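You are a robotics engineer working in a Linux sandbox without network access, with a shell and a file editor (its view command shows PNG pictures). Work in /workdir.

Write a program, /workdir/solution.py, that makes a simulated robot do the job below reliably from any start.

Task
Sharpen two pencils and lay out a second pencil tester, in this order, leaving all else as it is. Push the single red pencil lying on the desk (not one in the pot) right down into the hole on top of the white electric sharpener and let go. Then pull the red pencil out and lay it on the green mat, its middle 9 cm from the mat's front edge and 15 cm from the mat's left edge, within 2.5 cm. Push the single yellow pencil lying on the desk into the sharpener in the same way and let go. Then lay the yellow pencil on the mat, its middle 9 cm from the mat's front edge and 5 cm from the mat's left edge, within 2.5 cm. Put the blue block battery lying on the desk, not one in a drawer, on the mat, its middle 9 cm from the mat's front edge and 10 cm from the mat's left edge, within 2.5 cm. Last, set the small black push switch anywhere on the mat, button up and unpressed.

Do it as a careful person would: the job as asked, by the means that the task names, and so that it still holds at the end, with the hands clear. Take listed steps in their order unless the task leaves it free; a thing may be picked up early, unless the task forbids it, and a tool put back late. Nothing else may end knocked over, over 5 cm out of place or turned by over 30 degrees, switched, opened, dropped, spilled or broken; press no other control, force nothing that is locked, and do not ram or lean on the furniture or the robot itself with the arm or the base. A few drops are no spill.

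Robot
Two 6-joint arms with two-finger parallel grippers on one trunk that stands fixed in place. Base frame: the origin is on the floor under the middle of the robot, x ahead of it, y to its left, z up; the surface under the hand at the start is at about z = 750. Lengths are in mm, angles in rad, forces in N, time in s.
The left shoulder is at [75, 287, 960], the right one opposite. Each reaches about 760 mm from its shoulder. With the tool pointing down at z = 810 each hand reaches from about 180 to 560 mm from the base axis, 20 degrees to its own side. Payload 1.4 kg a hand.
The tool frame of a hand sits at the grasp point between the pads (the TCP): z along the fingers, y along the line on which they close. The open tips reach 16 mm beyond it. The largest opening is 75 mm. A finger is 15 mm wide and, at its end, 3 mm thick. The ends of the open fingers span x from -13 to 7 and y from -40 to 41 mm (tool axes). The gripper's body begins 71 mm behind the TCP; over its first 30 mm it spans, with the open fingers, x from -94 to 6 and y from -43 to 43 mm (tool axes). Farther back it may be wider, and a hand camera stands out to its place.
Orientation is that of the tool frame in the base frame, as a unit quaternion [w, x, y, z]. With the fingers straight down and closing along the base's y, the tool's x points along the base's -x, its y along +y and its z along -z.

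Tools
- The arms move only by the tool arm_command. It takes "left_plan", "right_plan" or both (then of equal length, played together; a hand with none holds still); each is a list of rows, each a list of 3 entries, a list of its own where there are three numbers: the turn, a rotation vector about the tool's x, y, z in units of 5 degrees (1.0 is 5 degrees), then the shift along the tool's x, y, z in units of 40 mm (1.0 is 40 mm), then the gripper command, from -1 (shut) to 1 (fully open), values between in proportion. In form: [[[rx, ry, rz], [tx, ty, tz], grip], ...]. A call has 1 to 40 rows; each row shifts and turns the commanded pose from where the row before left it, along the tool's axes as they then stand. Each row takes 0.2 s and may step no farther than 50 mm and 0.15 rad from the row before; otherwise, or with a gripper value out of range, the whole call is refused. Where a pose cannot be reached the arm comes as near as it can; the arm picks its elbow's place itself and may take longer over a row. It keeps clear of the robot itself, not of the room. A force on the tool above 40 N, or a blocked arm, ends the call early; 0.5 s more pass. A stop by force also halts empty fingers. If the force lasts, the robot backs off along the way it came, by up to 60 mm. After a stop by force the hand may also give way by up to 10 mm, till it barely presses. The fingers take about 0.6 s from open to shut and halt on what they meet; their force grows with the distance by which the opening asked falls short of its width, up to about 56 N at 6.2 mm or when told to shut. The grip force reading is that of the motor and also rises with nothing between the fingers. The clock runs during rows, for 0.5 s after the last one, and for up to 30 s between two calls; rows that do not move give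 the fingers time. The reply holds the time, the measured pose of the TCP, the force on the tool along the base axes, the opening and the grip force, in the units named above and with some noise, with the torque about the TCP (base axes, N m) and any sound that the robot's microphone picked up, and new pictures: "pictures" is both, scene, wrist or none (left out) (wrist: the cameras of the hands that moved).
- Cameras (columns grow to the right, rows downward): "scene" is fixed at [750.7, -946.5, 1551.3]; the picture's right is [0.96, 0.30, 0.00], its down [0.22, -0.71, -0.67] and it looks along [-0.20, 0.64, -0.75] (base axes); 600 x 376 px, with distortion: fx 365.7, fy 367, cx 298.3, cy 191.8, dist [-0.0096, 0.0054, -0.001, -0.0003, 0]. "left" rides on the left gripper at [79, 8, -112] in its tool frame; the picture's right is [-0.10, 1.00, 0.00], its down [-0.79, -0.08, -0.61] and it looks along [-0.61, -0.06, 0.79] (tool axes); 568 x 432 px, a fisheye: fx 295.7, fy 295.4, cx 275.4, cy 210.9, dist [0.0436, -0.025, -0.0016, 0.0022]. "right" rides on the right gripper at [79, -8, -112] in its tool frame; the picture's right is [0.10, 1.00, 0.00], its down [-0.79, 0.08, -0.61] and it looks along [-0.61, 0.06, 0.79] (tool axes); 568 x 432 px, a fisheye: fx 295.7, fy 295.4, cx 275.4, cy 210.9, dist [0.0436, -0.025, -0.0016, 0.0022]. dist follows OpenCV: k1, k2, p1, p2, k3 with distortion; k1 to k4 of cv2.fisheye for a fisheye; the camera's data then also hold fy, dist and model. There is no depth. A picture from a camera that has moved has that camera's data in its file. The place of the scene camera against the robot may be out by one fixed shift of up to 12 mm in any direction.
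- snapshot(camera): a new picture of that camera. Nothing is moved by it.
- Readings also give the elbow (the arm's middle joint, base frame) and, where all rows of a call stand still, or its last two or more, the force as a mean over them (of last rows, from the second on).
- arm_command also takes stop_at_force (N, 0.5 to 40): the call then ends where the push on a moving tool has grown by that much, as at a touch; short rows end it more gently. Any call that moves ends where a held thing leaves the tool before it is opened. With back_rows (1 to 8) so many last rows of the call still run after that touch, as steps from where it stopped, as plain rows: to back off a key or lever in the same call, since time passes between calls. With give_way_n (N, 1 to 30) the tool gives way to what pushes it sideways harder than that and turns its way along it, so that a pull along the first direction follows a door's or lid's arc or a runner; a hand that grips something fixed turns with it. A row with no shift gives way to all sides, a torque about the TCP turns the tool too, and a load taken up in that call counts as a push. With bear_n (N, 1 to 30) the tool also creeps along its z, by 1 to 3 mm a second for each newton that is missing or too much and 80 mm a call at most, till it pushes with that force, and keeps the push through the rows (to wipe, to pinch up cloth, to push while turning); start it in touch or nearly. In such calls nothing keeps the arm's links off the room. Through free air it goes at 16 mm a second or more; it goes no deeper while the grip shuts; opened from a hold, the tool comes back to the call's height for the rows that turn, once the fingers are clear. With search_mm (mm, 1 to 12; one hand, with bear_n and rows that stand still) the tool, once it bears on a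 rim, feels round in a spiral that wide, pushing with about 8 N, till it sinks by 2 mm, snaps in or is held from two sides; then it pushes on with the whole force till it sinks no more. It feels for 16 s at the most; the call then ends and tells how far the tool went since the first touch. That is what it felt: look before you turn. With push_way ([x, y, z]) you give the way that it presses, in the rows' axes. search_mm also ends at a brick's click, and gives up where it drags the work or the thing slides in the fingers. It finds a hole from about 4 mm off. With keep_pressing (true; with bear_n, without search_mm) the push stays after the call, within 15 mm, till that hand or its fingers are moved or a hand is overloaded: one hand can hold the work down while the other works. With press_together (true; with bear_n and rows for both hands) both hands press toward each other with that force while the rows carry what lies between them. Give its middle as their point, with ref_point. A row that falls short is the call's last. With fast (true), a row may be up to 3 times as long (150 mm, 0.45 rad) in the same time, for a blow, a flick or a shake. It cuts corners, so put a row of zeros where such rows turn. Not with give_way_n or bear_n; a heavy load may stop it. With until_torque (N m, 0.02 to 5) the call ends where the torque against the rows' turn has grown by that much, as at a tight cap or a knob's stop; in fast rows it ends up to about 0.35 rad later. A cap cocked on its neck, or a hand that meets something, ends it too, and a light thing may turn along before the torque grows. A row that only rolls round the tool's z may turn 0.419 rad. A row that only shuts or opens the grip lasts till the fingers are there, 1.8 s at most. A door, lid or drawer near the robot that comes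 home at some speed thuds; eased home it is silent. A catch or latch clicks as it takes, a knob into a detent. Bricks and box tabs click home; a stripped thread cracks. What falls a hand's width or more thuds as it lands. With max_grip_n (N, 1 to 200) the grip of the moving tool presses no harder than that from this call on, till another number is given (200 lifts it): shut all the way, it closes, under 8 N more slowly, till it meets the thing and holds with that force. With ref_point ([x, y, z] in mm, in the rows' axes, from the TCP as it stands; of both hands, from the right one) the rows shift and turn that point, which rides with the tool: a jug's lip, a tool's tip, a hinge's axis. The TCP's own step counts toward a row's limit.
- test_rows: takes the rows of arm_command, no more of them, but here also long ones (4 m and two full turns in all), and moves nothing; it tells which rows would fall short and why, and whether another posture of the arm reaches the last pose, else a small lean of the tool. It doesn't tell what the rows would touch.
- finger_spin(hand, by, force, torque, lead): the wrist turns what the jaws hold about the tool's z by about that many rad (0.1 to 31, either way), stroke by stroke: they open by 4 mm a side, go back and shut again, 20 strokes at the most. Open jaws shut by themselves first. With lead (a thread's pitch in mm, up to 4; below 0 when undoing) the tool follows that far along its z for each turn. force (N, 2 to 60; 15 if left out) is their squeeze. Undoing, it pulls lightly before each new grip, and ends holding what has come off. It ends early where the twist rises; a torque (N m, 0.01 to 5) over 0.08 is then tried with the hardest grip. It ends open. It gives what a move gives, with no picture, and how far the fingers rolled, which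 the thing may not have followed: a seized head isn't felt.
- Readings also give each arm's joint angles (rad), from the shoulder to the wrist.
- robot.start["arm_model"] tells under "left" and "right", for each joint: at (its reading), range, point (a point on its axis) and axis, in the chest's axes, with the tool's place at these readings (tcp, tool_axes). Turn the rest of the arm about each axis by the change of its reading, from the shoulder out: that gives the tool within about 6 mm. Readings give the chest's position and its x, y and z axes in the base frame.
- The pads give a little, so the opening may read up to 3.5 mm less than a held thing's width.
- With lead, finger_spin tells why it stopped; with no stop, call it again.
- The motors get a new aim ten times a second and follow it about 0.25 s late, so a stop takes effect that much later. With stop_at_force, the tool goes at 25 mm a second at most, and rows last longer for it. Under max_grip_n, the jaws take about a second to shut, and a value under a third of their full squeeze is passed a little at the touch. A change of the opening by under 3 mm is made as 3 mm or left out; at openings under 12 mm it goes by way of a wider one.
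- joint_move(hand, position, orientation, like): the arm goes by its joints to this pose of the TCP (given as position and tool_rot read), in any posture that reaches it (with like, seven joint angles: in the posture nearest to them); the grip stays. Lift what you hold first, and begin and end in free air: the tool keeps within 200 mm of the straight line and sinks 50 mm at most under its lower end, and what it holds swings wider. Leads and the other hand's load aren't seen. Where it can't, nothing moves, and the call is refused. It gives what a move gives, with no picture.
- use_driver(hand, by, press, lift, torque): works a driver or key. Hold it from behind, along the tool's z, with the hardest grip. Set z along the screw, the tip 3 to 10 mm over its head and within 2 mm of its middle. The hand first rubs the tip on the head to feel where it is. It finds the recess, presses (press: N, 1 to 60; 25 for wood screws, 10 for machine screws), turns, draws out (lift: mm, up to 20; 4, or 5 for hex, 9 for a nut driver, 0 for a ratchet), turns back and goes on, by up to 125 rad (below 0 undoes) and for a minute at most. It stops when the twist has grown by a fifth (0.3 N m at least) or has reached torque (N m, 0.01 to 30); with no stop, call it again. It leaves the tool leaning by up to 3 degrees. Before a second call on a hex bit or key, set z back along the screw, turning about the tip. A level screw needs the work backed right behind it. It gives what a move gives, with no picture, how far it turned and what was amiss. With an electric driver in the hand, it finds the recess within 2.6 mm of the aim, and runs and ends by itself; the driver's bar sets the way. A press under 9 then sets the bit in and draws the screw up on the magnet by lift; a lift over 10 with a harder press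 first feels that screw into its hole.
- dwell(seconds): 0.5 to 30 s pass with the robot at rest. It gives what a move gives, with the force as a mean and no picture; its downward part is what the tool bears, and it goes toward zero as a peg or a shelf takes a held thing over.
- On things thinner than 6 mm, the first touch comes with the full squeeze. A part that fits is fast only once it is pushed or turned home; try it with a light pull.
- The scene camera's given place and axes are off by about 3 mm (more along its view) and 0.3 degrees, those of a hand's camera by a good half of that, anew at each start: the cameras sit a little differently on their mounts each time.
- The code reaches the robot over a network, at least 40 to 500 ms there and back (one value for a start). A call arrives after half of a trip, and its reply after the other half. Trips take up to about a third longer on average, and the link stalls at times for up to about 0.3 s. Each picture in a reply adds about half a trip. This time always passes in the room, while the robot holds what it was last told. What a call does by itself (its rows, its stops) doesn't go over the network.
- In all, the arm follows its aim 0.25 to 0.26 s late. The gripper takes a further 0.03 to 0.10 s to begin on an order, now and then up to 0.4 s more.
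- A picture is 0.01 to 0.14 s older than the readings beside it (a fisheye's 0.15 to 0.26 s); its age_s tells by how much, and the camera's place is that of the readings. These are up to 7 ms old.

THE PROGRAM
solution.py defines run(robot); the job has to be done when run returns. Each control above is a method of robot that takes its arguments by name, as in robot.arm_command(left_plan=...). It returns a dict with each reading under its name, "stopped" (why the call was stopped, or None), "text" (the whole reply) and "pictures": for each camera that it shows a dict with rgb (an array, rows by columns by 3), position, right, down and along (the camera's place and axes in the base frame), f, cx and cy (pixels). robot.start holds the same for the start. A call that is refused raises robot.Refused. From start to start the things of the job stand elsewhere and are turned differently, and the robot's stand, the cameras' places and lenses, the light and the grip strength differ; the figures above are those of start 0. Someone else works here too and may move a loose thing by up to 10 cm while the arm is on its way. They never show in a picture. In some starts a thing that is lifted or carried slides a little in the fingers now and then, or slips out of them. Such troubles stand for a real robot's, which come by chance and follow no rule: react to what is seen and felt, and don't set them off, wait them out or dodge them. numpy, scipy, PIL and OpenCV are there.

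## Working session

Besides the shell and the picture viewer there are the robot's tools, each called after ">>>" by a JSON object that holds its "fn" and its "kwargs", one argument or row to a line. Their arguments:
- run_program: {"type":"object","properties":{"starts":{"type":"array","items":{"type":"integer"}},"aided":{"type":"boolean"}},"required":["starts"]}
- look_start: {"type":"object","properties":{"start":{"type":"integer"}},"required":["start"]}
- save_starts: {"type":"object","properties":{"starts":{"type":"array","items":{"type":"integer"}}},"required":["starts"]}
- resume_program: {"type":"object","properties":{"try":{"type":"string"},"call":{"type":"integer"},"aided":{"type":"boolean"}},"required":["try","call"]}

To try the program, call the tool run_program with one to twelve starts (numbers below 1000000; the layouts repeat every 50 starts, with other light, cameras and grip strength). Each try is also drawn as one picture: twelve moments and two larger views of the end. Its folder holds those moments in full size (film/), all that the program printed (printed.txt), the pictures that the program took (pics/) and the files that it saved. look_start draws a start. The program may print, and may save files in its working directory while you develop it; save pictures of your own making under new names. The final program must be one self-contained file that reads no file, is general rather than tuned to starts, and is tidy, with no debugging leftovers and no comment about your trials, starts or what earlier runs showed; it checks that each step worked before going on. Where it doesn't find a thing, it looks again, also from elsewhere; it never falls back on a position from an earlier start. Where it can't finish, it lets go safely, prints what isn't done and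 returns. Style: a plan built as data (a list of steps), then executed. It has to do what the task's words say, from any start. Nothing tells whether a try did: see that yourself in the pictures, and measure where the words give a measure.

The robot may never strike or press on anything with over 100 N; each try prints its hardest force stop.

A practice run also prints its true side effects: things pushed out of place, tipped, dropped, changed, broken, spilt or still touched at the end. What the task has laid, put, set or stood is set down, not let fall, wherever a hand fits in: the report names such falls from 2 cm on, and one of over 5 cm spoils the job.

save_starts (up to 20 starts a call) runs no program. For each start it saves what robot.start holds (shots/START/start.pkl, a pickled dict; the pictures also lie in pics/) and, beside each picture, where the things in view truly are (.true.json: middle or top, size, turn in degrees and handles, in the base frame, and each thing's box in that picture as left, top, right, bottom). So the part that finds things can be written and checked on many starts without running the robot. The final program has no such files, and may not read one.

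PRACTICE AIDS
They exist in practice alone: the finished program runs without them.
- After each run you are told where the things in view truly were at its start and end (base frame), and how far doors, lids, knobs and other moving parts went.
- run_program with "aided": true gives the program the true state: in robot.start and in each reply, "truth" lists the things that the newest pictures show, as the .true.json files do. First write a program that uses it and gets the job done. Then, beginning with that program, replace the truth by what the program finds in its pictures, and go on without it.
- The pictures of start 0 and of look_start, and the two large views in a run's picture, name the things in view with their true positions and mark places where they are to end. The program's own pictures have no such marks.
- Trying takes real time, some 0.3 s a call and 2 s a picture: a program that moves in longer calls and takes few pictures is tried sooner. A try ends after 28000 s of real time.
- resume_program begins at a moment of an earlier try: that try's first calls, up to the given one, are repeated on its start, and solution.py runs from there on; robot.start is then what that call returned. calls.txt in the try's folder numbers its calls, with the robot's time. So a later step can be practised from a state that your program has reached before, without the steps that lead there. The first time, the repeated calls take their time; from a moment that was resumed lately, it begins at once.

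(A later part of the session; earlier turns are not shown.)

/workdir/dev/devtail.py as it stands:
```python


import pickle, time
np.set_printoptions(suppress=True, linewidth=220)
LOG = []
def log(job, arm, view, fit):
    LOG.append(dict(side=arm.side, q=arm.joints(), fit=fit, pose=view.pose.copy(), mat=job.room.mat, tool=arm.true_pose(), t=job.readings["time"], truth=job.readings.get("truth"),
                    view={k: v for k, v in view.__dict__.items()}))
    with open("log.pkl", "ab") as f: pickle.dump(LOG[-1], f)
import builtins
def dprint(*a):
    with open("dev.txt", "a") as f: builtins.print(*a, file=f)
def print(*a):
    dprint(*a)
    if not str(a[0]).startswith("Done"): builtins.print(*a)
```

>>> {"fn": "resume_program", "kwargs": {
  "try": "034_start5016",
  "call": 181,
  "aided": true
}}

```text
start 5016: the program ran to its end; ended at 676 s after 171 calls; force stops 0; side effects: none; picture: runs/050_start5016/film.png
truly, at the start (base frame, mm): blunt pencil middle [304.0, -9.0, 753.0], turned 0.0 degrees; sharpener hole top [490.0, 170.0, 810.0], turned -90.0 degrees; craft mat middle [666.0, -300.0, 751.0], turned -90.0 degrees; blunt pencil middle [347.0, 20.0, 753.0], turned 180.0 degrees; block battery middle [374.0, -100.0, 759.0], turned -90.0 degrees; push switch middle [195.0, -137.0, 753.0], turned -72.0 degrees; electric pencil sharpener middle [490.0, 170.0, 798.0], turned -90.0 degrees; shavings drawer middle [475.0, 170.0, 764.0], slid to 0.0 (shut 0.0, open 48.0); beech block middle [403.0, 311.0, 754.0], turned -103.0 degrees; acrylic bar middle [437.0, 294.0, 752.0], turned -88.0 degrees; steel bar middle [471.0, 318.0, 752.0], turned -96.0 degrees; glued pencil middle [627.0, -218.0, 762.0], turned 9.0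 degrees; copper strip middle [505.0, 300.0, 751.0], turned -81.0 degrees; glued pencil middle [631.0, -252.0, 762.0], turned 9.0 degrees; taped battery middle [644.0, -232.0, 762.0], turned -81.0 degrees; release card middle [501.0, -480.0, 753.0], turned -87.0 degrees
truly, at the end (base frame, mm): blunt pencil middle [526.0, -160.0, 756.0], turned -2.0 degrees; sharpener hole top [490.0, 170.0, 810.0], turned -90.0 degrees; craft mat middle [666.0, -300.0, 751.0], turned -90.0 degrees; blunt pencil middle [524.0, -50.0, 756.0], turned 22.0 degrees; block battery middle [535.0, -100.0, 762.0], turned -90.0 degrees; push switch middle [477.0, -203.0, 756.0], turned 0.0 degrees; beech block middle [403.0, 311.0, 754.0], turned -103.0 degrees; acrylic bar middle [437.0, 294.0, 752.0], turned -88.0 degrees; finished pencil tester middle [272.0, 550.0, 762.0], turned -90.0 degrees; glass test dish middle [445.0, 420.0, 765.0], turned -90.0 degrees; steel bar middle [471.0, 318.0, 752.0], turned -96.0 degrees; water beaker middle [440.0, 525.0, 796.0], turned -90.0 degrees; electric pencil sharpener middle [490.0, 170.0, 798.0], turned -90.0 degrees; copper strip middle [505.0, 300.0, 751.0], turned -81.0 degrees; tape strip middle [499.0, -447.0, 754.0], its own corners [[479.0, -437.0, 754.0], [479.0, -456.0, 754.0], [518.0, -457.0, 758.0], [518.0, -438.0, 758.0]], 100% lying open; shavings drawer middle [475.0, 170.0, 764.0], slid to 0.0 (shut 0.0, open 48.0)
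truly, parts that move: shavings drawer slides from 0 (shut) to 48 (open) mm: 0 at the start, 0 to 0 on the way, 0 at the end; tester button slides from 0 (shut) to 2 (open) mm: -0 at the start, -0 to -0 on the way, -0 at the end; sharpener power switch turns from -10 (shut) to 10 (open) degrees: 10 at the start, 10 to 10 on the way, 10 at the end; top right parts cabinet drawer slides from 0 (shut) to 125 (open) mm: 0 at the start, 0 to 0 on the way, 0 at the end; push switch button slides from 0 (shut) to 2 (open) mm: -0 at the start, -0 to -0 on the way, -0 at the end
ORIGIN [11.4 -5.7 -1.8] [451.   2. 753.]
```

```bash
cd /workdir; ls; ls src dev | head -80; wc -l src/*.py
```

```text
__pycache__
dev
pics
runs
shots
solution.py
src
start0
dev:
beam.py
beamtail.py
build.py
cal0.pkl
common.py
cones.pkl
devtail.py
droptail.py
ed.py
exp1.py
exp2.py
exp3.py
exp4.py
kin.py
lib0.py
m.png
mm.py
mock.py
mont.py
over.py
pics.py
poses.pkl
pull.pkl
reach.py
rect.py
replay.py
restail.py
score.py
sim.py
sim.txt
summ.py
t1.py
t10.py
t11.py
t12.py
t13.py
t14.py
t15.py
t16.py
t17.py
t18.py
t19.py
t2.py
t20.py
t21.py
t22.py
t23.py
t24.py
t25.py
t26.py
t27.py
t28.py
t29.py
t3.py
t30.py
t31.py
t4.py
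t40.py
t41.py
t42.py
t43.py
t44.py
t45.py
t46.py
t47.py
t48.py
t5.py
t6.py
t7.py
t8.py
t9.py
tab.py
tri.py
vis0.py

src:
a_base.py
b_view.py
c0_mat.py
  108 src/a_base.py
  176 src/b_view.py
   31 src/c0_mat.py
  139 src/c1_find.py
  227 src/d_arm.py
  132 src/e_room.py
  166 src/f_grip.py
  682 src/g_job.py
 1661 total
```

```bash
cd /workdir; cat src/g_job.py
```

```text
# ---------------------------------------------------------------- looking about

SMALL = (BATTERY, SWITCH)
LOOSE = (RED, YELLOW, *SMALL)
# Where the cameras are pointed in a search, and the part of the desk that is searched, in the mat's frame.
SEARCH = [(-100, -50), (-200, -100), (40, 130), (90, -130), (-100, -260), (-130, 170), (-260, 60), (-260, -260),
          (170, 60), (120, -340), (0, 300), (-100, -450)]
SEARCH_AREA = ([-340, -600, -200], [230, 420, 200])


class Lookout:
    """Moves the hands' cameras about and keeps track of where things are."""

    def __init__(self, robot):
        self.robot, self.readings = robot, dict(robot.start)
        self.arms = [Arm(robot, side, self.readings) for side in ("left", "right")]
        self.room, self.last_seen, self.sureness, self.glimpses = None, {}, {}, []

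    def travel(self, arm, q):
        """Go to a posture through free air, if need be by way of the arm's home."""
        if arm.slack(q) <= 0:
            raise Trouble("a pose is out of reach")
        way = self.room.way(arm, q)
        if way is None and (detour := self.room.way(arm, arm.home)):
            arm.sweep(detour)
            way = self.room.way(arm, q)
        if way is None:
            raise Trouble(f"the {arm.side} arm has no free way")
        arm.sweep(way)

    def park(self, arm):
        if abs(arm.home - arm.joints()).max() > 0.1:
            if self.room.way(arm, arm.home) is None:
                self.travel(self.room.other(arm), self.room.other(arm).home)
            self.travel(arm, arm.home)

    def nearest_free_arm(self, point):
        """The nearer of the arms that hold nothing; the other one is parked."""
        arm = min((a for a in self.arms if not len(a.load)), key=lambda a: np.linalg.norm(a.base - point))
        self.park(self.room.other(arm))
        return arm

    def look(self, arm, picture=None):
        """A picture of the hand's camera; the mat in it keeps the arm's errors known."""
        view = View(picture or self.robot.snapshot(camera=arm.side)["pictures"][arm.side])
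        view.pose = arm.true_pose() @ arm.mount
        fit = fit_to_mat(view, self.room.mat, rough=len(arm.sightings) < 2)
        print("      look", len(LOG), arm.side, round(self.readings["time"]), *((difference(view.pose, fit[0])[0].round(1), np.degrees(difference(view.pose, fit[0])[1]).round(1), fit[1][:3].round(1)) if fit else ["no fit"]))  # DEV
        if fit:
            arm.learn(*fit)
            view.pose = arm.true_pose() @ arm.mount
        log(self, arm, view, fit)  # DEV
        return view

    def views_of(self, arm, target, distance, elevation, avoid=()):
        """Pictures of a point, each from a new side."""
        sides, arm.opening = list(avoid), FULL_OPENING
        for side, q in self.room.viewpoints(arm, target, distance, elevation):
            way = all(abs(np.sin(side - used)) > 0.6 for used in sides) and self.room.way(arm, q)
            if way:
                sides.append(side)
                arm.sweep(way)
                yield self.look(arm)

    def survey(self):
        """Find the mat, learn both arms' errors from pictures of it, and find the sharpener."""
        if self.room is None:
            self.find_the_mat()
        corner = self.room.mat[:3, 3]
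        for arm in sorted(self.arms, key=lambda a: -np.linalg.norm(a.base - corner)):
            self.park(self.room.other(arm))
            spots = apply(self.room.mat, [[0, -40, 0], [40, -10, 0]] + self.room.dice.normal(size=3) * [15, 15, 0])
            for view in itertools.chain(*(self.views_of(arm, spot, 270, 62) for spot in spots)):
                if len(arm.sightings) >= 2:
                    self.notice_missing(view, corner)
                if len(arm.sightings) >= 4:
                    break
        if min(len(arm.sightings) for arm in self.arms) < 3:
            raise Trouble("the hands' cameras saw too little of the mat")
        self.find(HOLE)

    def find_the_mat(self):
        at_start = self.readings["time"] == self.robot.start["time"]
        pictures = self.robot.start["pictures"] if at_start else self.robot.snapshot(camera="scene")["pictures"]
        mat = find_mat(View(pictures["scene"]))
        if mat is None:
            for arm in self.arms:
                arm.follow([arm.home])
            raise Trouble("the mat is not in view")
        self.room = Room(mat, self.arms)
        for arm in self.arms:
            self.look(arm, pictures.get(arm.side))

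    def notice(self, view, thing, near, reach, share=1.0, twice=False):
        """Look for a thing round a point in a picture and note where it lies; True if it is there.

        That takes this share of its usual score and, if so asked, a second view that agrees.
        """
        def search(point, within):
            ground = DESK_Z if thing is HOLE else self.room.ground(point)
            return locate(view, thing, pose(self.room.mat[:3, :3], [*point[:2], ground + thing.level]), within)

        score, frame = search(near, reach)
        if score > thing.enough / 2 and self.room.ground(frame[:3, 3]) != self.room.ground(near):
            score, frame = search(frame[:3, 3], 6)
        print("      notice", thing.name, round(score, 2), undo(self.room.mat, frame[:3, 3]).round(1), round(np.degrees(bearing(frame[:3, 0]))), round(cone_evidence(view, thing, frame), 2) if thing.pencil else "")  # DEV
        inside = -box_distance(undo(self.room.mat, frame[:3, 3]), *SEARCH_AREA)
        if score < share * thing.enough or inside < (SHARPENER_RADIUS if thing is HOLE else 0):
            return False
        if (twice or thing is HOLE) and not self.seen_from_elsewhere(thing, view.pose[:3, 3], frame[:3, 3]):
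            return False
        old = self.room.places.get(thing)
        still = old is not None and np.linalg.norm(old[:3, 3] - frame[:3, 3]) < 25
        forward = self.sureness.get(thing, 1.0) * (old[:3, 0] @ frame[:3, 0]) if still else 0.0
        if thing.pencil:
            forward += cone_evidence(view, thing, frame)
            if abs(forward) < 0.1:
                return False
            self.sureness[thing] = abs(forward)
        frame = turned(frame, UP * np.pi * (forward < 0))
        frame = shifted(frame, thing.pencil * CONE / 2 * frame[:3, 0])
        self.room.places[thing] = raised(frame, thing.height / 2 - thing.level)
        if thing is HOLE:
            self.room.hole = frame[:3, 3]
        if thing is self.room.standing:
            self.room.standing = None
        self.last_seen[thing] = frame[:3, 3]
        return True

    def seen_from_elsewhere(self, thing, eye, at):
        """Whether another view put the thing at the same point, as it does not for a lookalike at another height."""
        self.glimpses.append((eye, at))
        self.last_seen[thing] = at
        return any(np.linalg.norm(at - point) < 10 and np.linalg.norm(eye - place) > 80
                   for place, point in self.glimpses)

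    def notice_missing(self, view, near):
        for thing in (*LOOSE, HOLE):
            if thing not in self.room.places:
                self.notice(view, thing, near, 230)

    def find(self, thing):
        """A thing's frame; if that is not known, look from one place after another."""
        if thing not in self.room.places and thing is self.room.standing:
            self.notice_standing(thing, self.watch_hole(self.nearest_free_arm(self.find(HOLE)[:3, 3])))
        spots = [apply(self.room.mat, [x, y, 0]) for x, y in SEARCH]
        if thing in self.last_seen:
            spots = [self.last_seen[thing], *sorted(spots, key=lambda s: np.linalg.norm(s - self.last_seen[thing]))]
        for spot in spots:
            if thing in self.room.places:
                break
            spot = np.r_[spot[:2], DESK_Z + thing.level]
            views = itertools.islice(self.views_of(self.nearest_free_arm(spot), spot, 240, 65), 2)
            if not any(self.notice(view, thing, spot, 230) for view in views):
                if thing in SMALL and spot[0] < self.room.beam_front() + 125:
                    self.search_along_beam(thing, spot[1])
        if thing not in self.room.places:
            raise Trouble(f"the {thing.name} is nowhere to be seen")
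        return self.room.places[thing]

    def search_along_beam(self, thing, y):
        """The robot's beam and the desk's edge cut into a thing's look, so a poorer one will do there."""
        spot = np.array([self.room.beam_front(), y, DESK_Z + thing.level])
        for view in itertools.islice(self.views_of(self.nearest_free_arm(spot), spot, 220, 45), 3):
            if any(self.notice(view, thing, spot + [0, along, 0], 32, 0.72, twice=True)
                   for along in (0, -55, 55, -110, 110)):
                return

    def lose(self, thing, why):
        """Forget where a thing is, so that it is looked for again."""
        self.room.places.pop(thing, None)
        raise Trouble(f"the {thing.name} {why}")

    # -- at the sharpener

    def ring_in(self, view):
        score, frame = locate(view, HOLE, pose(np.eye(3), self.room.hole), 14)
        print("      ring", round(score, 2), undo(self.room.mat, frame[:3, 3]).round(1))  # DEV
        return frame[:3, 3] if score > 0.7 * HOLE.enough else None

    def by_the_hole(self, view):
        """The view, its camera shifted so that it sees the hole just where that is taken to be."""
        ring = self.ring_in(view)
        if ring is not None:
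            view.pose = shifted(view.pose, self.room.hole - ring)
        return view

    def watch_hole(self, arm, avoid=()):
        """Pictures of the sharpener from up to two sides, which also give the hole's place anew."""
        views = list(itertools.islice(self.views_of(arm, self.room.hole + 30 * UP, 200, 36, avoid), 2))
        if not views:
            raise Trouble(f"the {arm.side} hand gets no view of the sharpener")
        rings = [ring for ring in map(self.ring_in, views) if ring is not None]
        if not rings:
            self.lose(HOLE, "is not where it was")
        self.room.hole = np.mean(rings, axis=0)
        return [self.by_the_hole(view) for view in views]

    def in_hole(self, thing):
        """The frame of a pencil that stands right down in the sharpener."""
        return frame_along(-UP, level(0), self.room.hole + (thing.length / 2 - HOLE_DEPTH) * UP)

    def standing_in(self, views, thing, expected):
        """The frame of a pencil in the sharpener, or None; near the bottom, the hole's depth gives its height."""
        seen = triangulate(views, thing.blunt_half(), expected, min(2, len(views)))
        print("      standing", None if seen is None else ((apply(seen, thing.tip) - self.room.hole).round(1), seen[:3, 0].round(2), undo(seen, self.room.hole).round(1)))  # DEV
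        if seen is None or np.linalg.norm(undo(seen, self.room.hole)[1:]) > 9:
            return None
        over = apply(seen, thing.tip)[2] - (HOLE_Z - HOLE_DEPTH)
        return shifted(seen, over * seen[:3, 0]) if over < 10 else seen

    def notice_standing(self, thing, views):
        """Note how a pencil stands in the sharpener, if it does."""
        seen = self.standing_in(views, thing, self.in_hole(thing))
        if seen is not None:
            self.room.places[thing] = seen

    def free_spots(self, near):
        """Points of the mat, in its frame, round which a picture shows nothing but mat; the nearest first."""
        middle = apply(self.room.mat, [60, -170, 0])
        xs, ys = np.arange(0.0, 200), np.arange(-400.0, 0)
        grid = ground_grid(self.room.mat, xs, ys)
        for view in self.views_of(self.nearest_free_arm(middle), middle, 240, 70):
            bare = cv2.morphologyEx(np.uint8(shades(view, grid, 1.0)["bare"] > 0.5), cv2.MORPH_CLOSE, np.ones((4, 4)))
            room = ndimage.distance_transform_edt(np.pad(bare, 1))[1:-1, 1:-1]
            spots = [(xs[i], ys[j]) for i, j in 20 * np.argwhere(room[::20, ::20] > 34)]
            if len(spots) > 3:
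                return sorted(spots, key=lambda spot: np.linalg.norm(apply(self.room.mat, [*spot, 0]) - near))
        raise Trouble("no free spot shows on the mat")


# ---------------------------------------------------------------- handling things

NEAR_ENOUGH = 14.0
DOWN_ON_MIDDLE = pose_with(DOWN, FINGERTIP, np.zeros(3))


class Job(Lookout):
    """The steps of the job; each of them goes on from whatever an earlier attempt has left."""

    def __init__(self, robot):
        super().__init__(robot)
        self.grip = self.spots = self.working_at = None
        self.layout, self.set_down, self.blocked, self.rakings = {}, set(), 0, 0

    def hand_to(self, arm, tool, waiting):
        """Bring a hand to the pose in which it waits before it goes on to work in the given one."""
        self.working_at = arm, tool
        print("      slack", round(arm.slack(arm.joints_for(tool)), 2), round(arm.slack(arm.joints_for(waiting)), 2), "upright" if tool[2, 2] > -0.6 else "")  # DEV
        self.park(self.room.other(arm))
        self.travel(arm, arm.joints_for(waiting))

    def lying_at(self, thing, x, y, yaw):
        """The frame of a thing that lies at a point of the mat's frame."""
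        frame = self.room.mat @ pose(turn(UP * yaw), [x, y, 0])
        return raised(frame, self.room.ground(frame[:3, 3]) - MAT_Z + thing.height / 2)

    def hole_places(self, thing):
        return all_round(self.in_hole(thing))

    def desk_places(self, thing):
        """Free frames in which a thing may be laid for a while."""
        places = [(abs(np.sin(yaw)) + 0.002 * abs(y + 60) + (x < 0), self.lying_at(thing, x, y, yaw))
                  for x, y in ((85, -50), (85, -100), *itertools.product((-95, -150), (-60, 30, -150)))
                  for yaw in np.radians(np.arange(0, 360, 30))]
        return [(cost, place) for cost, place in places if not crowding(self.room, thing, place, DOWN_ON_MIDDLE)]

    def place_for(self, grip, places):
        return best_place(self.room, grip.thing, grip.arm, grip.hold, within_reach(grip.arm, grip.hold, places))[1]

    # -- taking hold

    def pick_up(self, thing, targets):
        """Take a thing with a grip that serves for one of the targets."""
        for _ in range(4):
            place = self.find(thing)
            grip = choose_grip(self.room, thing, place, targets)
            if self.hemmed_in(thing, grip):
                self.free_from_beam(thing)
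            elif grip is None:
                self.bring_within_reach(thing, targets)
            elif self.take(grip):
                return
        raise Trouble(f"the {thing.name} could not be taken")

    def hemmed_in(self, thing, grip):
        """Whether the robot's beam keeps the hand from taking a small thing squarely and in full view."""
        middle = self.room.places[thing][:3, 3]
        if thing not in SMALL or middle[0] > self.room.beam_front() + 60:
            return False
        if grip is None:
            return True
        tool = grip.source @ grip.hold
        return abs(tool[2, 1]) > 0.2 or self.room.beam_gap(middle, (tool @ grip.arm.mount)[:3, 3]) < 8
< truncated lines 295-378 >
            if not self.notice(view, thing, self.room.places[thing][:3, 3], reach, 0.8):
                if not self.notice(view, thing, planned[:3, 3], 130):
                    self.lose(thing, "is not where it was")
            if height == LIFT:
                for other in set(LOOSE) - {thing}:
                    self.notice(view, other, planned[:3, 3], 90)
            source = self.room.places[thing] @ np.linalg.inv(planned) @ grip.source
            shift, twist = difference(tool, source @ hold)
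            tool = source @ hold
            if (np.linalg.norm(shift) + 50 * np.linalg.norm(twist) > 14
                    or crowding(self.room, thing, source, hold) > crowded + 2):
                arm.glide(backed(grip.source @ hold, LIFT))
                return False
        arm.settle(backed(tool, height), within=(1.5, 1.5, 3))
        ground = self.room.ground(source[:3, 3])
        if arm.press_down(resting(tool, arm.opening, ground)) > 8:
            self.lose(thing, "is in the fingers' way")
        if abs(tool[2, 1]) > 0.1:
            arm.set_opening(thing.width + 4)
            arm.press_down(resting(tool, arm.opening, ground), (3,))
        self.shut(grip)
        arm.glide(backed(tool, LIFT), step=15)
        self.check_hold()
        return True

    def pull_out(self, grip):
        """Take the pencil that stands in the sharpener, set it upright so that it does not jam, and draw it out."""
        thing, arm, hold, source = grip
        arm.set_opening(thing.width + 2 * PLAY)
        self.hand_to(arm, source @ hold, backed(source @ hold, BACK_OFF))
        view = self.by_the_hole(self.look(arm))
        seen = self.standing_in([view], thing, source)
        if seen is None:
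            self.lose(thing, "does not show in the sharpener")
        print("      own view", difference(source, seen)[0].round(1), np.degrees(difference(source, seen)[1]).round(1))  # DEV
        # One picture gives no depth, but the pencil has to pass through the hole. The arm is as far off as its camera.
        seen = shifted(seen, undo(seen, self.room.hole)[2] * seen[:3, 2])
        seen = shifted(seen, difference(view.pose, arm.true_pose() @ arm.mount)[0])
        tool = seen @ hold
        if min(arm.slack(arm.joints_for(way)) for way in postures(seen, hold)) < 0.02:
            raise Trouble(f"the {thing.name} cannot be drawn out from this side")
        arm.settle(backed(tool, BACK_OFF), within=(2, 2, 3))
        arm.glide(tool, step=8)
        arm.settle(tool, within=(1.2, 1.2, 3))
        self.shut(grip)
        for height, step in ((6, 4), (HOLE_DEPTH + 4, 6), (LIFT - 4, 12)):
            arm.glide(raised(straightened(seen) @ hold, height), step)
        self.check_hold()
        self.room.standing = None
        return True

    def shut(self, grip):
        del self.room.places[grip.thing]
        self.set_down.discard(grip.thing)
        self.keep(grip)
        grip.arm.set_opening(0)
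        print("      shut", grip.arm.width(), self.readings[grip.arm.side + "_finger_force"])  # DEV
        self.check_hold()

    def keep(self, grip):
        self.grip = grip
        points = undo(grip.hold, np.linspace(-grip.thing.tip, grip.thing.tip, 7))
        grip.arm.load = np.c_[points, np.full(7, grip.thing.width / 2 + 2)]

    def load_frame(self):
        return self.grip.arm.true_pose() @ np.linalg.inv(self.grip.hold)

    def holding(self):
        thing, arm = self.grip[:2]
        return thing.width - 4.5 < arm.width() < thing.width + 5

    def check_hold(self):
        if not self.holding():
            raise Trouble(f"the {self.grip.thing.name} is not in the fingers")

    # -- letting go

    def target_for_load(self, targets):
        """The best of the targets for what the hand holds; if there is none, that is laid on the desk."""
        thing, place = self.grip.thing, self.place_for(self.grip, targets)
        if place is not None:
            return place
        place = self.place_for(self.grip, self.desk_places(thing))
        if place is not None:
            self.put_down([(0.0, place)])
        raise Trouble(f"the {thing.name} has to be taken anew")

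    def release(self, play):
        """Open the fingers; only what they held until now counts as set down rather than dropped."""
        thing, arm = self.grip[:2]
        if self.holding():
            self.set_down.add(thing)
        self.last_seen[thing] = self.load_frame()[:3, 3]
        self.grip, arm.load, self.blocked = None, (), 0
        arm.set_opening(max(arm.width(), thing.width) + play)

    def put_down(self, targets):
        """Lower the held thing until it rests, let go, and see where it lies."""
        thing, arm, hold, _ = self.grip
        place = self.target_for_load(targets)
        tool = resting(place @ hold, thing.width, self.room.ground(place[:3, 3]))
        self.hand_to(arm, tool, backed(tool, LIFT))
        self.look(arm)
        arm.glide(backed(tool, 14), step=15)
        arm.settle(backed(tool, 14), within=(2.5, 2.5, 4))
        self.check_hold()
        if arm.press_down(tool) > 11 + 4 * self.blocked:
            self.blocked += 1
            raise Trouble(f"something is in the way of the {thing.name}")
        self.release(PLAY)
        arm.glide(backed(tool, 20), step=10)
        arm.glide(backed(tool, LIFT))
        arm.set_opening(FULL_OPENING)
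        self.room.places[thing] = frame_along(place[:3, 0], UP, place[:3, 3])
        if not self.notice(self.look(arm), thing, place[:3, 3], 40):
            del self.room.places[thing]

    def hold_over_hole(self):
        """Bring the held pencil over the sharpener and measure it there; gives the frame that it has to reach."""
        self.find(HOLE)
        thing, arm, hold, _ = self.grip
        place = self.target_for_load(self.hole_places(thing))
        self.hand_to(arm, place @ hold, raised(place @ hold, LIFT))
        arm.settle(raised(place @ hold, LIFT), within=(4, 4, 4))
        own, old_hole = self.look(arm), self.room.hole
        views = self.watch_hole(self.room.other(arm), [bearing(own.pose[:3, 3] - old_hole)])
        self.check_hold()
        held = self.load_frame()
        seen = triangulate(views, thing, held)
        seen = triangulate([own, *views], thing, held) if seen is None else seen
        if seen is None:
            raise Trouble(f"the {thing.name} does not show over the sharpener")
        print("      in hand", difference(held, seen)[0].round(1), np.degrees(difference(held, seen)[1]).round(1))  # DEV
        self.keep(self.grip._replace(hold=np.linalg.inv(seen) @ arm.true_pose()))
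        return shifted(place, self.room.hole - old_hole)

    def line_up(self, place):
        """Bring the point just over the hole under the other hand's camera; gives the tool's pose at the bottom."""
        thing, arm, hold, _ = self.grip
        error = np.zeros(3)
        for _ in range(3):
            tool = shifted(place @ hold, -error * [1, 1, 0])
            arm.settle(raised(tool, HOLE_DEPTH + 9), undo(hold, thing.tip), within=(1, 1, 2.5), tries=8)
            held = self.load_frame()
            seen = triangulate([self.by_the_hole(self.look(self.room.other(arm)))], thing, held, sides=1)
            print("      near", (apply(held, thing.tip) - self.room.hole).round(1), None if seen is None else (apply(seen, thing.tip) - self.room.hole).round(1))  # DEV
            if seen is None:
                break
            error = apply(seen, thing.tip) - apply(held, thing.tip)
            if np.linalg.norm(error[:2]) > 4:
                break
            if np.linalg.norm((apply(seen, thing.tip) - self.room.hole)[:2]) < 2.2:
                return tool
        raise Trouble(f"the {thing.name} is not over the hole")

    def insert(self):
        """Push the held pencil down into the hole, let go, and see how it stands."""
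        tool = self.line_up(self.hold_over_hole())
        thing, arm, hold, _ = self.grip
        tip = undo(hold, thing.tip)
        self.room.standing = thing
        for depth in (4, 13):
            arm.glide(raised(tool, HOLE_DEPTH - depth), step=4)
            print("      in", depth, (apply(arm.true_pose(), tip) - self.room.hole).round(1), self.readings[arm.side + "_wrist_force"])  # DEV
        if apply(arm.true_pose(), tip)[2] > HOLE_Z - 7:
            raise Trouble(f"the {thing.name} has met the hole's rim")
        arm.glide(raised(tool, 10), step=5)
        arm.press_down(tool, (2, 7, 12, 17))
        self.release(2 * PLAY)
        self.back_away(arm)
        self.readings.update(self.robot.dwell(seconds=3))
        self.notice_standing(thing, [self.by_the_hole(self.look(either)) for either in self.arms])

    def back_away(self, arm):
        """Draw the open fingers back from a standing pencil, swinging round it where the wrist needs that."""
        tool = arm.true_pose()
        ends = [backed(pose_with(turn(UP * swing) @ tool[:3, :3], FINGERTIP, apply(tool, FINGERTIP)), BACK_OFF)
                for swing in (0, 0.2, -0.2)]
        arm.glide(max(ends, key=lambda end: min(arm.slack(arm.joints_for(end)), SAFE_SLACK)), step=10)

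    def recover(self):
        """After trouble: forget a load that is gone, and draw the hands out of tight places."""
        if self.working_at:
            self.room.troubled.append(self.working_at)
            self.working_at = None
        if self.grip and not self.holding():
            if upright(self.load_frame()):
                self.room.standing = self.grip.thing
            self.release(PLAY)
        for arm in self.arms:
            tool = arm.true_pose()
            lowest = min(apply(tool, [FINGERTIP, *(ball[:3] for ball in arm.load)]), key=lambda point: point[2])
            at_hole = self.room.hole is not None and np.linalg.norm((lowest - self.room.hole)[:2]) < 40
            rise = (HOLE_Z + 30 if at_hole else MAT_Z + 50) - lowest[2]
            if len(arm.load):
                if rise > 0:
                    arm.glide(raised(tool, rise), step=8)
            elif arm.opening < FULL_OPENING and at_hole:
                self.back_away(arm)
            elif arm.opening < FULL_OPENING and rise > 0:
                arm.glide(backed(tool, rise), step=10)
        if self.grip:
            self.room.standing = None

    def finish(self):
        """Lay down what is still held and take both hands clear."""
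        if self.grip:
            self.put_down(self.desk_places(self.grip.thing))
        for arm in self.arms:
            self.park(arm)

    # -- the steps

    def is_right_down(self, thing):
        place = self.find(thing)
        return upright(place) and apply(place, thing.tip)[2] < HOLE_Z - HOLE_DEPTH + 7

    def sharpen(self, thing):
        if not self.grip:
            self.find(HOLE)
            if thing in self.set_down and self.is_right_down(thing):
                return
            self.pick_up(thing, self.hole_places(thing))
        self.insert()
        if not self.is_right_down(thing):
            raise Trouble(f"the {thing.name} is not right down in the sharpener")

    def lies_at(self, thing, spot):
        x, y, _ = undo(self.room.mat, self.find(thing)[:3, 3])
        if spot is None:
            return box_distance(np.array([x, y]), [0, -MAT_WIDTH], [MAT_DEPTH, 0]) < -thing.length / 2 - 3
        return np.hypot(x - spot[0], y + spot[1]) < NEAR_ENOUGH

    def mat_places(self, thing, spot):
        """Frames in which a thing may be laid, the neatest being the cheapest."""
        if spot is None:
            if not self.grip:
                self.spots = self.free_spots(self.find(thing)[:3, 3])[:24:3]
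            points = [(0.1 * rank, x, y) for rank, (x, y) in enumerate(self.spots)]
        else:
            points = [(0.0, spot[0], -spot[1]), (2.0, spot[0] - 8, -spot[1])]
        yaws = np.radians([0, 12, -12, 22, -22] if thing.pencil else [0, 20, -20, 45, -45, 90])
        return [place for (cost, x, y), yaw, flip in itertools.product(points, yaws, (0, np.pi))
                for place in leaning(self.lying_at(thing, x, y, yaw + flip),
                                     cost + (6 if thing.pencil else 1) * abs(yaw), 2 + thing.pencil)]

    def lay(self, thing, spot):
        """Lay a thing so far from the mat's front and left edges, or with no spot anywhere on the mat."""
        self.layout[thing] = spot
        if thing in self.set_down and self.lies_at(thing, spot):
            return
        targets = self.mat_places(thing, spot)
        if not self.grip:
            self.pick_up(thing, targets)
        self.put_down(targets)
        if not self.lies_at(thing, spot):
            raise Trouble(f"the {thing.name} does not lie where it should")

    def check_layout(self):
        """Look at everything that was laid once more, and put right what is not in its place."""
        if not self.grip:
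            middle = np.mean([self.last_seen[thing] for thing in self.layout], axis=0)
            for view in itertools.islice(self.views_of(self.nearest_free_arm(middle), middle, 260, 70), 1):
                for thing in self.layout:
                    if not self.notice(view, thing, self.last_seen[thing], 25):
                        self.room.places.pop(thing, None)
        for thing in sorted(self.layout, key=lambda laid: not (self.grip and laid is self.grip.thing)):
            self.lay(thing, self.layout[thing])

    def attempt(self, action, *arguments, times=15):
        """Try a step until it works; False if it never does."""
        for _ in range(times):
            try:
                action(self, *arguments)
                return True
            except (Trouble, self.robot.Refused, np.linalg.LinAlgError) as trouble:
                print("Trouble:", trouble)
                print("      where", [f"{f.name}:{f.lineno}" for f in __import__("traceback").extract_tb(trouble.__traceback__)], [np.degrees(a.joints()).round().tolist() for a in self.arms])  # DEV
                if self.room and action is not Job.recover:
                    self.attempt(Job.recover, times=2)
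        return False


PLAN = [
    ("look over the desk", Job.survey),
    ("push the red pencil into the sharpener", Job.sharpen, RED),
    ("lay the red pencil on the mat", Job.lay, RED, (90, 150)),
    ("push the yellow pencil into the sharpener", Job.sharpen, YELLOW),
    ("lay the yellow pencil on the mat", Job.lay, YELLOW, (90, 50)),
    ("put the battery on the mat", Job.lay, BATTERY, (90, 100)),
    ("set the push switch on the mat", Job.lay, SWITCH, None),
    ("check the layout", Job.check_layout),
]


def run(robot):
    job = Job(robot)
    for number, (words, action, *arguments) in enumerate(PLAN):
        if not job.attempt(action, *arguments):
            print("Not done:", "; ".join(step[0] for step in PLAN[number:]))
            break
        print("Done:", words)
    if job.room and not job.attempt(Job.finish, times=3):
        print("Not done: take the hands clear")
```

```bash
cd /workdir; sed -n 290,385p src/g_job.py
```

```text
            return False
        if grip is None:
            return True
        tool = grip.source @ grip.hold
        return abs(tool[2, 1]) > 0.2 or self.room.beam_gap(middle, (tool @ grip.arm.mount)[:3, 3]) < 8

    def free_from_beam(self, thing):
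        """Get a thing away from the beam with the fingers, or else with the yellow pencil."""
        middle = self.room.places.pop(thing)[:3, 3]
        arm, tool = choose_pinch(self.room, middle, thing.length + PLAY)
        if arm:
            self.draw_out(thing, middle, arm, tool)
            return
        self.rakings += 1
        if self.rakings > 3:
            raise Trouble(f"the {thing.name} is too far under the robot's beam")
        self.attempt(Job.rake_out, thing, middle, times=3)
        # The pencil and what comes after it are laid anew, so that the order is kept.
        order = list(self.layout)
        for laid in order[order.index(YELLOW):order.index(thing)]:
            self.set_down.discard(laid)
            self.attempt(Job.lay, laid, self.layout[laid])

    def draw_out(self, thing, middle, arm, tool):
        """Pinch a thing from both sides, whichever way it points, and slide it away from the beam."""
        arm.set_opening(thing.length + PLAY)
        self.hand_to(arm, tool, backed(tool, LIFT))
        self.look(arm)
        arm.glide(backed(tool, thing.height + 12), step=10)
        arm.settle(backed(tool, thing.height + 12), within=(1.5, 1.5, 3))
        if arm.press_down(tool, (3, 6)) > 8:
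            raise Trouble(f"the {thing.name} is in the fingers' way")
        arm.set_opening(0)
        print("      pinch", arm.width())  # DEV
        if arm.width() > 3:
            arm.glide(shifted(arm.true_pose(), AWAY_FROM_BEAM), step=8)
            self.last_seen[thing] = middle + AWAY_FROM_BEAM
        print("      slid", arm.width(), (apply(arm.true_pose(), FINGERTIP) - middle).round(1), self.readings[arm.side + "_wrist_force"])  # DEV
        arm.set_opening(thing.length + PLAY)
        arm.glide(backed(arm.true_pose(), LIFT), step=15)

    def rake_out(self, thing, middle):
        """Slide the yellow pencil in behind a thing under the beam and sweep it out."""
        places = rake_places(YELLOW, middle)
        if not self.grip:
            self.pick_up(YELLOW, places)
        arm, place = self.grip.arm, self.target_for_load(places)
        tool = resting(place @ self.grip.hold, YELLOW.width, DESK_Z)
        back = np.sign(place[0, 0]) * place[:3, 0]
        outward = back * [1, -1, 0]
        self.hand_to(arm, tool, backed(shifted(tool, 110 * back), LIFT))
        self.look(arm)
        sweeps = [far for far in range(50, 111, 10) if arm.slack(arm.joints_for(shifted(tool, far * outward))) > 0.03]
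        if not sweeps:
            raise Trouble(f"the {thing.name} cannot be swept out this way")
        arm.glide(shifted(tool, 110 * back + 10 * UP), step=15)
        arm.settle(raised(tool, 10), within=(2.5, 2.5, 4))
        arm.press_down(tool, (3, 6))
        arm.glide(shifted(arm.true_pose(), sweeps[-1] * outward), step=8)
        self.last_seen[thing] = middle + (sweeps[-1] - 15) * outward
        arm.glide(shifted(arm.true_pose(), 90 * back + 15 * UP), step=15)
        arm.glide(backed(arm.true_pose(), LIFT - 15))

    def bring_within_reach(self, thing, targets):
        """Lay a thing down where a hand can take it on to one of the targets."""
        places = self.desk_places(thing)
        while grip := choose_grip(self.room, thing, self.room.places[thing], places):
            place = self.place_for(grip, places)
            if choose_grip(self.room, thing, place, targets):
                if self.take(grip):
                    self.put_down([(0.0, place)])
                return
            places = [entry for entry in places if entry[1] is not place]
        self.lose(thing, "is out of both hands' reach")

    def take(self, grip):
        return self.pull_out(grip) if upright(grip.source) else self.take_lying(grip)

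    def take_lying(self, grip):
        """Go down to a thing, checking on the way that it is still there; False if it has moved."""
        thing, arm, hold, source = grip
        planned, crowded = self.room.places[thing], crowding(self.room, thing, source, hold)
        tool = source @ hold
        arm.set_opening(thing.width + PLAY)
        self.hand_to(arm, tool, backed(tool, LIFT))
        for height, reach in ((LIFT, 20), (thing.height + 9, 10)):
            if height < LIFT:
                arm.glide(backed(tool, height))
            view = self.look(arm)
            if not self.notice(view, thing, self.room.places[thing][:3, 3], reach, 0.8):
                if not self.notice(view, thing, planned[:3, 3], 130):
                    self.lose(thing, "is not where it was")
            if height == LIFT:
                for other in set(LOOSE) - {thing}:
                    self.notice(view, other, planned[:3, 3], 90)
            source = self.room.places[thing] @ np.linalg.inv(planned) @ grip.source
```

```bash
cd /workdir; cat src/f_grip.py; cat dev/build.py
```

```text
# ---------------------------------------------------------------- choosing a grip

LIFT, BACK_OFF, PLAY = 75.0, 35.0, 14.0
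AWAY_FROM_BEAM = np.array([75.0, 0.0, 0.0])
# How far from its point a pencil may be held, and what that costs.
PENCIL_HOLDS = [(80, 0.0), (68, 0.25), (95, 0.3), (112, 0.65), (45, 8.0), (128, 8.0), (24, 9.0)]


class Grip(NamedTuple):
    """An arm's hold on a thing (the tool's pose in the thing's frame), and the frame that it is taken from."""
    thing: Thing
    arm: Arm
    hold: np.ndarray
    source: np.ndarray


def upright(place):
    return place[2, 0] < -0.7


def backed(tool, by):
    return shifted(tool, -by * tool[:3, 2])


def resting(tool, opening, ground):
    """The tool's pose, raised as far as the corners of its fingertips need to stay above the ground."""
    corners = [FINGERTIP + [x, y * (opening / 2 + 3), 0] for x in (-6, 6) for y in (-1, 1)]
    return raised(tool, max(0, ground - apply(tool, corners)[:, 2].min()))


def straightened(place):
    """The frame of a pencil in the sharpener, set upright about the middle of its barrel in the bore."""
    pivot = np.array([(HOLE_Z - (HOLE_DEPTH - CONE) / 2 - place[2, 3]) / place[2, 0], 0, 0])
    return pose_with(frame_along(-UP, place[:3, 2], 0)[:3, :3], pivot, apply(place, pivot))


def postures(place, hold):
    """The tool's pose at a place, and the poses by which it comes and goes."""
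    tool = place @ hold
    if upright(place):
        straight = straightened(place) @ hold
        return [tool, raised(straight, LIFT), backed(tool, BACK_OFF), raised(straight, LIFT / 2)]
    return [backed(tool, part * LIFT) for part in (0, 1, 1 / 3, 2 / 3)]


def holds(thing, depth):
    """Ways to hold a thing across its width with the fingertips so far past its middle, and their costs."""
    alongs = [(cost, thing.length / 2 - far) for far, cost in PENCIL_HOLDS] if thing.pencil else [(0.0, 0.0)]
    for (cost, along), flip, tilt in itertools.product(alongs, (0, np.pi), np.radians(np.arange(-32, 33, 8))):
        rotation = turn([0, -tilt, 0]) @ turn(UP * flip) @ DOWN
        yield cost + 2 * abs(tilt), pose_with(rotation, FINGERTIP, np.array([along, 0, -depth]))


def leaning(frame, cost, steps):
    """A lying thing's frame, and the same rolled by up to so many small steps, with their costs."""
    return [(cost + 0.85 * abs(k), turned(frame, [0.12 * k, 0, 0])) for k in range(-steps, steps + 1)]


def loosely(thing, frame):
    """Frames near enough to a lying thing's own for the closing fingers to set it right."""
    return [place for k in range(-2, 3)
            for place in leaning(turned(frame, UP * k * 8 / thing.length), 1.5 * abs(k), 2)]


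def all_round(frame):
    """A pencil's frame in every roll about its axis."""
    return [(0.0, turned(frame, [roll, 0, 0])) for roll in np.radians(np.arange(0, 360, 10))]


def crowding(room, thing, place, hold):
    """The cost of a thing and the open fingers round it coming near the other things that lie about."""
    half = (thing.width + PLAY) / 2
    fingers = [[x, way * (half + thick), z] for way in (1, -1) for x in (-8, 0, 8)
               for thick, z in ((0, 16), (3, 16), (5, 8), (8, -2))]
    points = np.vstack([apply(place @ hold, fingers), apply(place, np.linspace(-thing.tip, thing.tip, 20))])
    gap = np.inf
    for other, frame in room.places.items():
        if other not in (thing, HOLE):
            corner = np.array([other.length, other.width, other.height]) / 2
            gap = min(gap, box_distance(undo(frame, points), -corner, corner).min())
    return 0.8 * max(0, 4 - gap)


def ill_luck(room, arm, tool):
    """The cost of a pose near those that have led to trouble before."""
    gaps = [difference(tool, old) for other, old in room.troubled if other is arm]
    count = sum(np.linalg.norm(shift) < 20 and np.linalg.norm(twist) < 0.13 for shift, twist in gaps)
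    return 0.8 * count if count < 3 else np.inf


def within_reach(arm, hold, places):
    """The places that an arm can reach with this hold, the easiest first."""
    found = []
    for cost, place in places:
        if arm.slack(arm.rough_joints(place @ hold)) > SAFE_SLACK:
            slack = min(arm.slack(arm.rough_joints(tool)) for tool in postures(place, hold)[:3])
            if slack > SAFE_SLACK:
                across = upright(place) * max(0, 0.6 + np.sign(arm.base[1]) * (place @ hold)[1, 2])
                found.append((cost + 4 * max(0, 0.5 - slack) + 2 * across, place))
    return sorted(found, key=lambda entry: entry[0])


def best_place(room, thing, arm, hold, places):
    """Of places within reach, the cost and frame of the best one at which the hand has room."""
    best = np.inf, None
    for cost, place in places:
        if cost >= best[0]:
            break
        cost += crowding(room, thing, place, hold) + ill_luck(room, arm, place @ hold)
        joints = [arm.joints_for(tool) for tool in postures(place, hold)] if cost < best[0] else [None]
        if min(map(arm.slack, joints)) > SAFE_SLACK / 2:
            gap = min(room.clearances(arm, q, thing.width + PLAY).min() for q in joints)
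            cost += 0.15 * max(0, 18 - gap)
            if gap > 3 and cost < best[0]:
                best = cost, place
    return best


def choose_grip(room, thing, source, targets):
    """The easiest grip that takes a thing from where it is to one of the targets, or None."""
    sources, depth = (all_round(source), 9.0) if upright(source) else (loosely(thing, source), thing.height / 2)
    options = []
    for arm, (cost, hold) in itertools.product(room.arms, holds(thing, depth)):
        starts = within_reach(arm, hold, sources)
        ends = starts and within_reach(arm, hold, targets)
        if ends:
            options.append((cost + starts[0][0] + ends[0][0], cost, arm, hold, starts, ends))
    least, grip = np.inf, None
    for bound, cost, arm, hold, starts, ends in sorted(options, key=lambda entry: entry[0]):
        if bound >= least:
            break
        start_cost, start = best_place(room, thing, arm, hold, starts)
        cost += start_cost + best_place(room, thing, arm, hold, ends)[0]
        if cost < least:
            least, grip = cost, Grip(thing, arm, hold, start)
    if grip: print("    grip", thing.name, grip.arm.side, "cost", round(least, 2), "z", grip.hold[:3, 2].round(2), "x", grip.hold[0, 0].round(1), "along", apply(grip.hold, FINGERTIP)[0].round(), np.degrees(grip.arm.joints_for(grip.source @ grip.hold)).round())  # DEV
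    return grip


def choose_pinch(room, middle, opening):
    """The arm and the pose, leaning away from the beam, that best bring the open fingers round a point."""
    best = np.inf, None, None
    for arm, tilt, past in itertools.product(room.arms, np.radians([12, 22, 30]), (6, 3)):
        tips = [middle[0] - past, middle[1], DESK_Z]
        tool = resting(pose_with(turn([0, tilt, 0]) @ DOWN, FINGERTIP, tips), opening, DESK_Z)
        joints = [arm.joints_for(way) for way in (tool, backed(tool, LIFT), shifted(tool, AWAY_FROM_BEAM))]
        if min(map(arm.slack, joints)) > SAFE_SLACK:
            gap = min(room.clearances(arm, q, opening, floor=DESK_Z - 25).min() for q in joints)
            cost = 0.15 * max(0, 10 - gap) - 0.2 * past + tilt + 0.001 * np.linalg.norm(arm.base - middle)
            cost += ill_luck(room, arm, tool)
            if gap > -2 and cost < best[0]:
                best = cost, arm, tool
                print("    pinch", arm.side, np.degrees(tilt).round(), past, round(gap, 1), np.degrees(joints[0]).round())  # DEV
    return best[1:]




def rake_places(thing, point):
    """Frames of a pencil that lies aslant beside a point under the beam, one end reaching past it."""
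    places = []
    for way, flip in itertools.product((1, -1), (0, np.pi)):
        inward, outward = way * 3 * np.pi / 4, way * np.pi / 4
        x, y, _ = point - 24 * level(outward) + (35 - thing.length / 2) * level(inward)
        places += leaning(pose(turn(UP * (inward + flip)), [x, y, DESK_Z + thing.height / 2]), 0.0, 2)
    return places
import sys
parts=[open(f'/workdir/src/{n}.py').read().strip('\n') for n in('a_base','b_view','c0_mat','c1_find','d_arm','e_room','f_grip','g_job')]
s='\n\n\n'.join(parts)+'\n'
if 'final' in sys.argv: s=''.join(l for l in s.splitlines(True) if not l.rstrip().endswith('# DEV'))
else: s=''.join(l.replace('print(','dprint(') if l.rstrip().endswith('# DEV') else l for l in s.splitlines(True))+open('/workdir/dev/devtail.py').read()
open('/workdir/solution.py' if len(sys.argv)<3 else sys.argv[2],'w').write(s)
```

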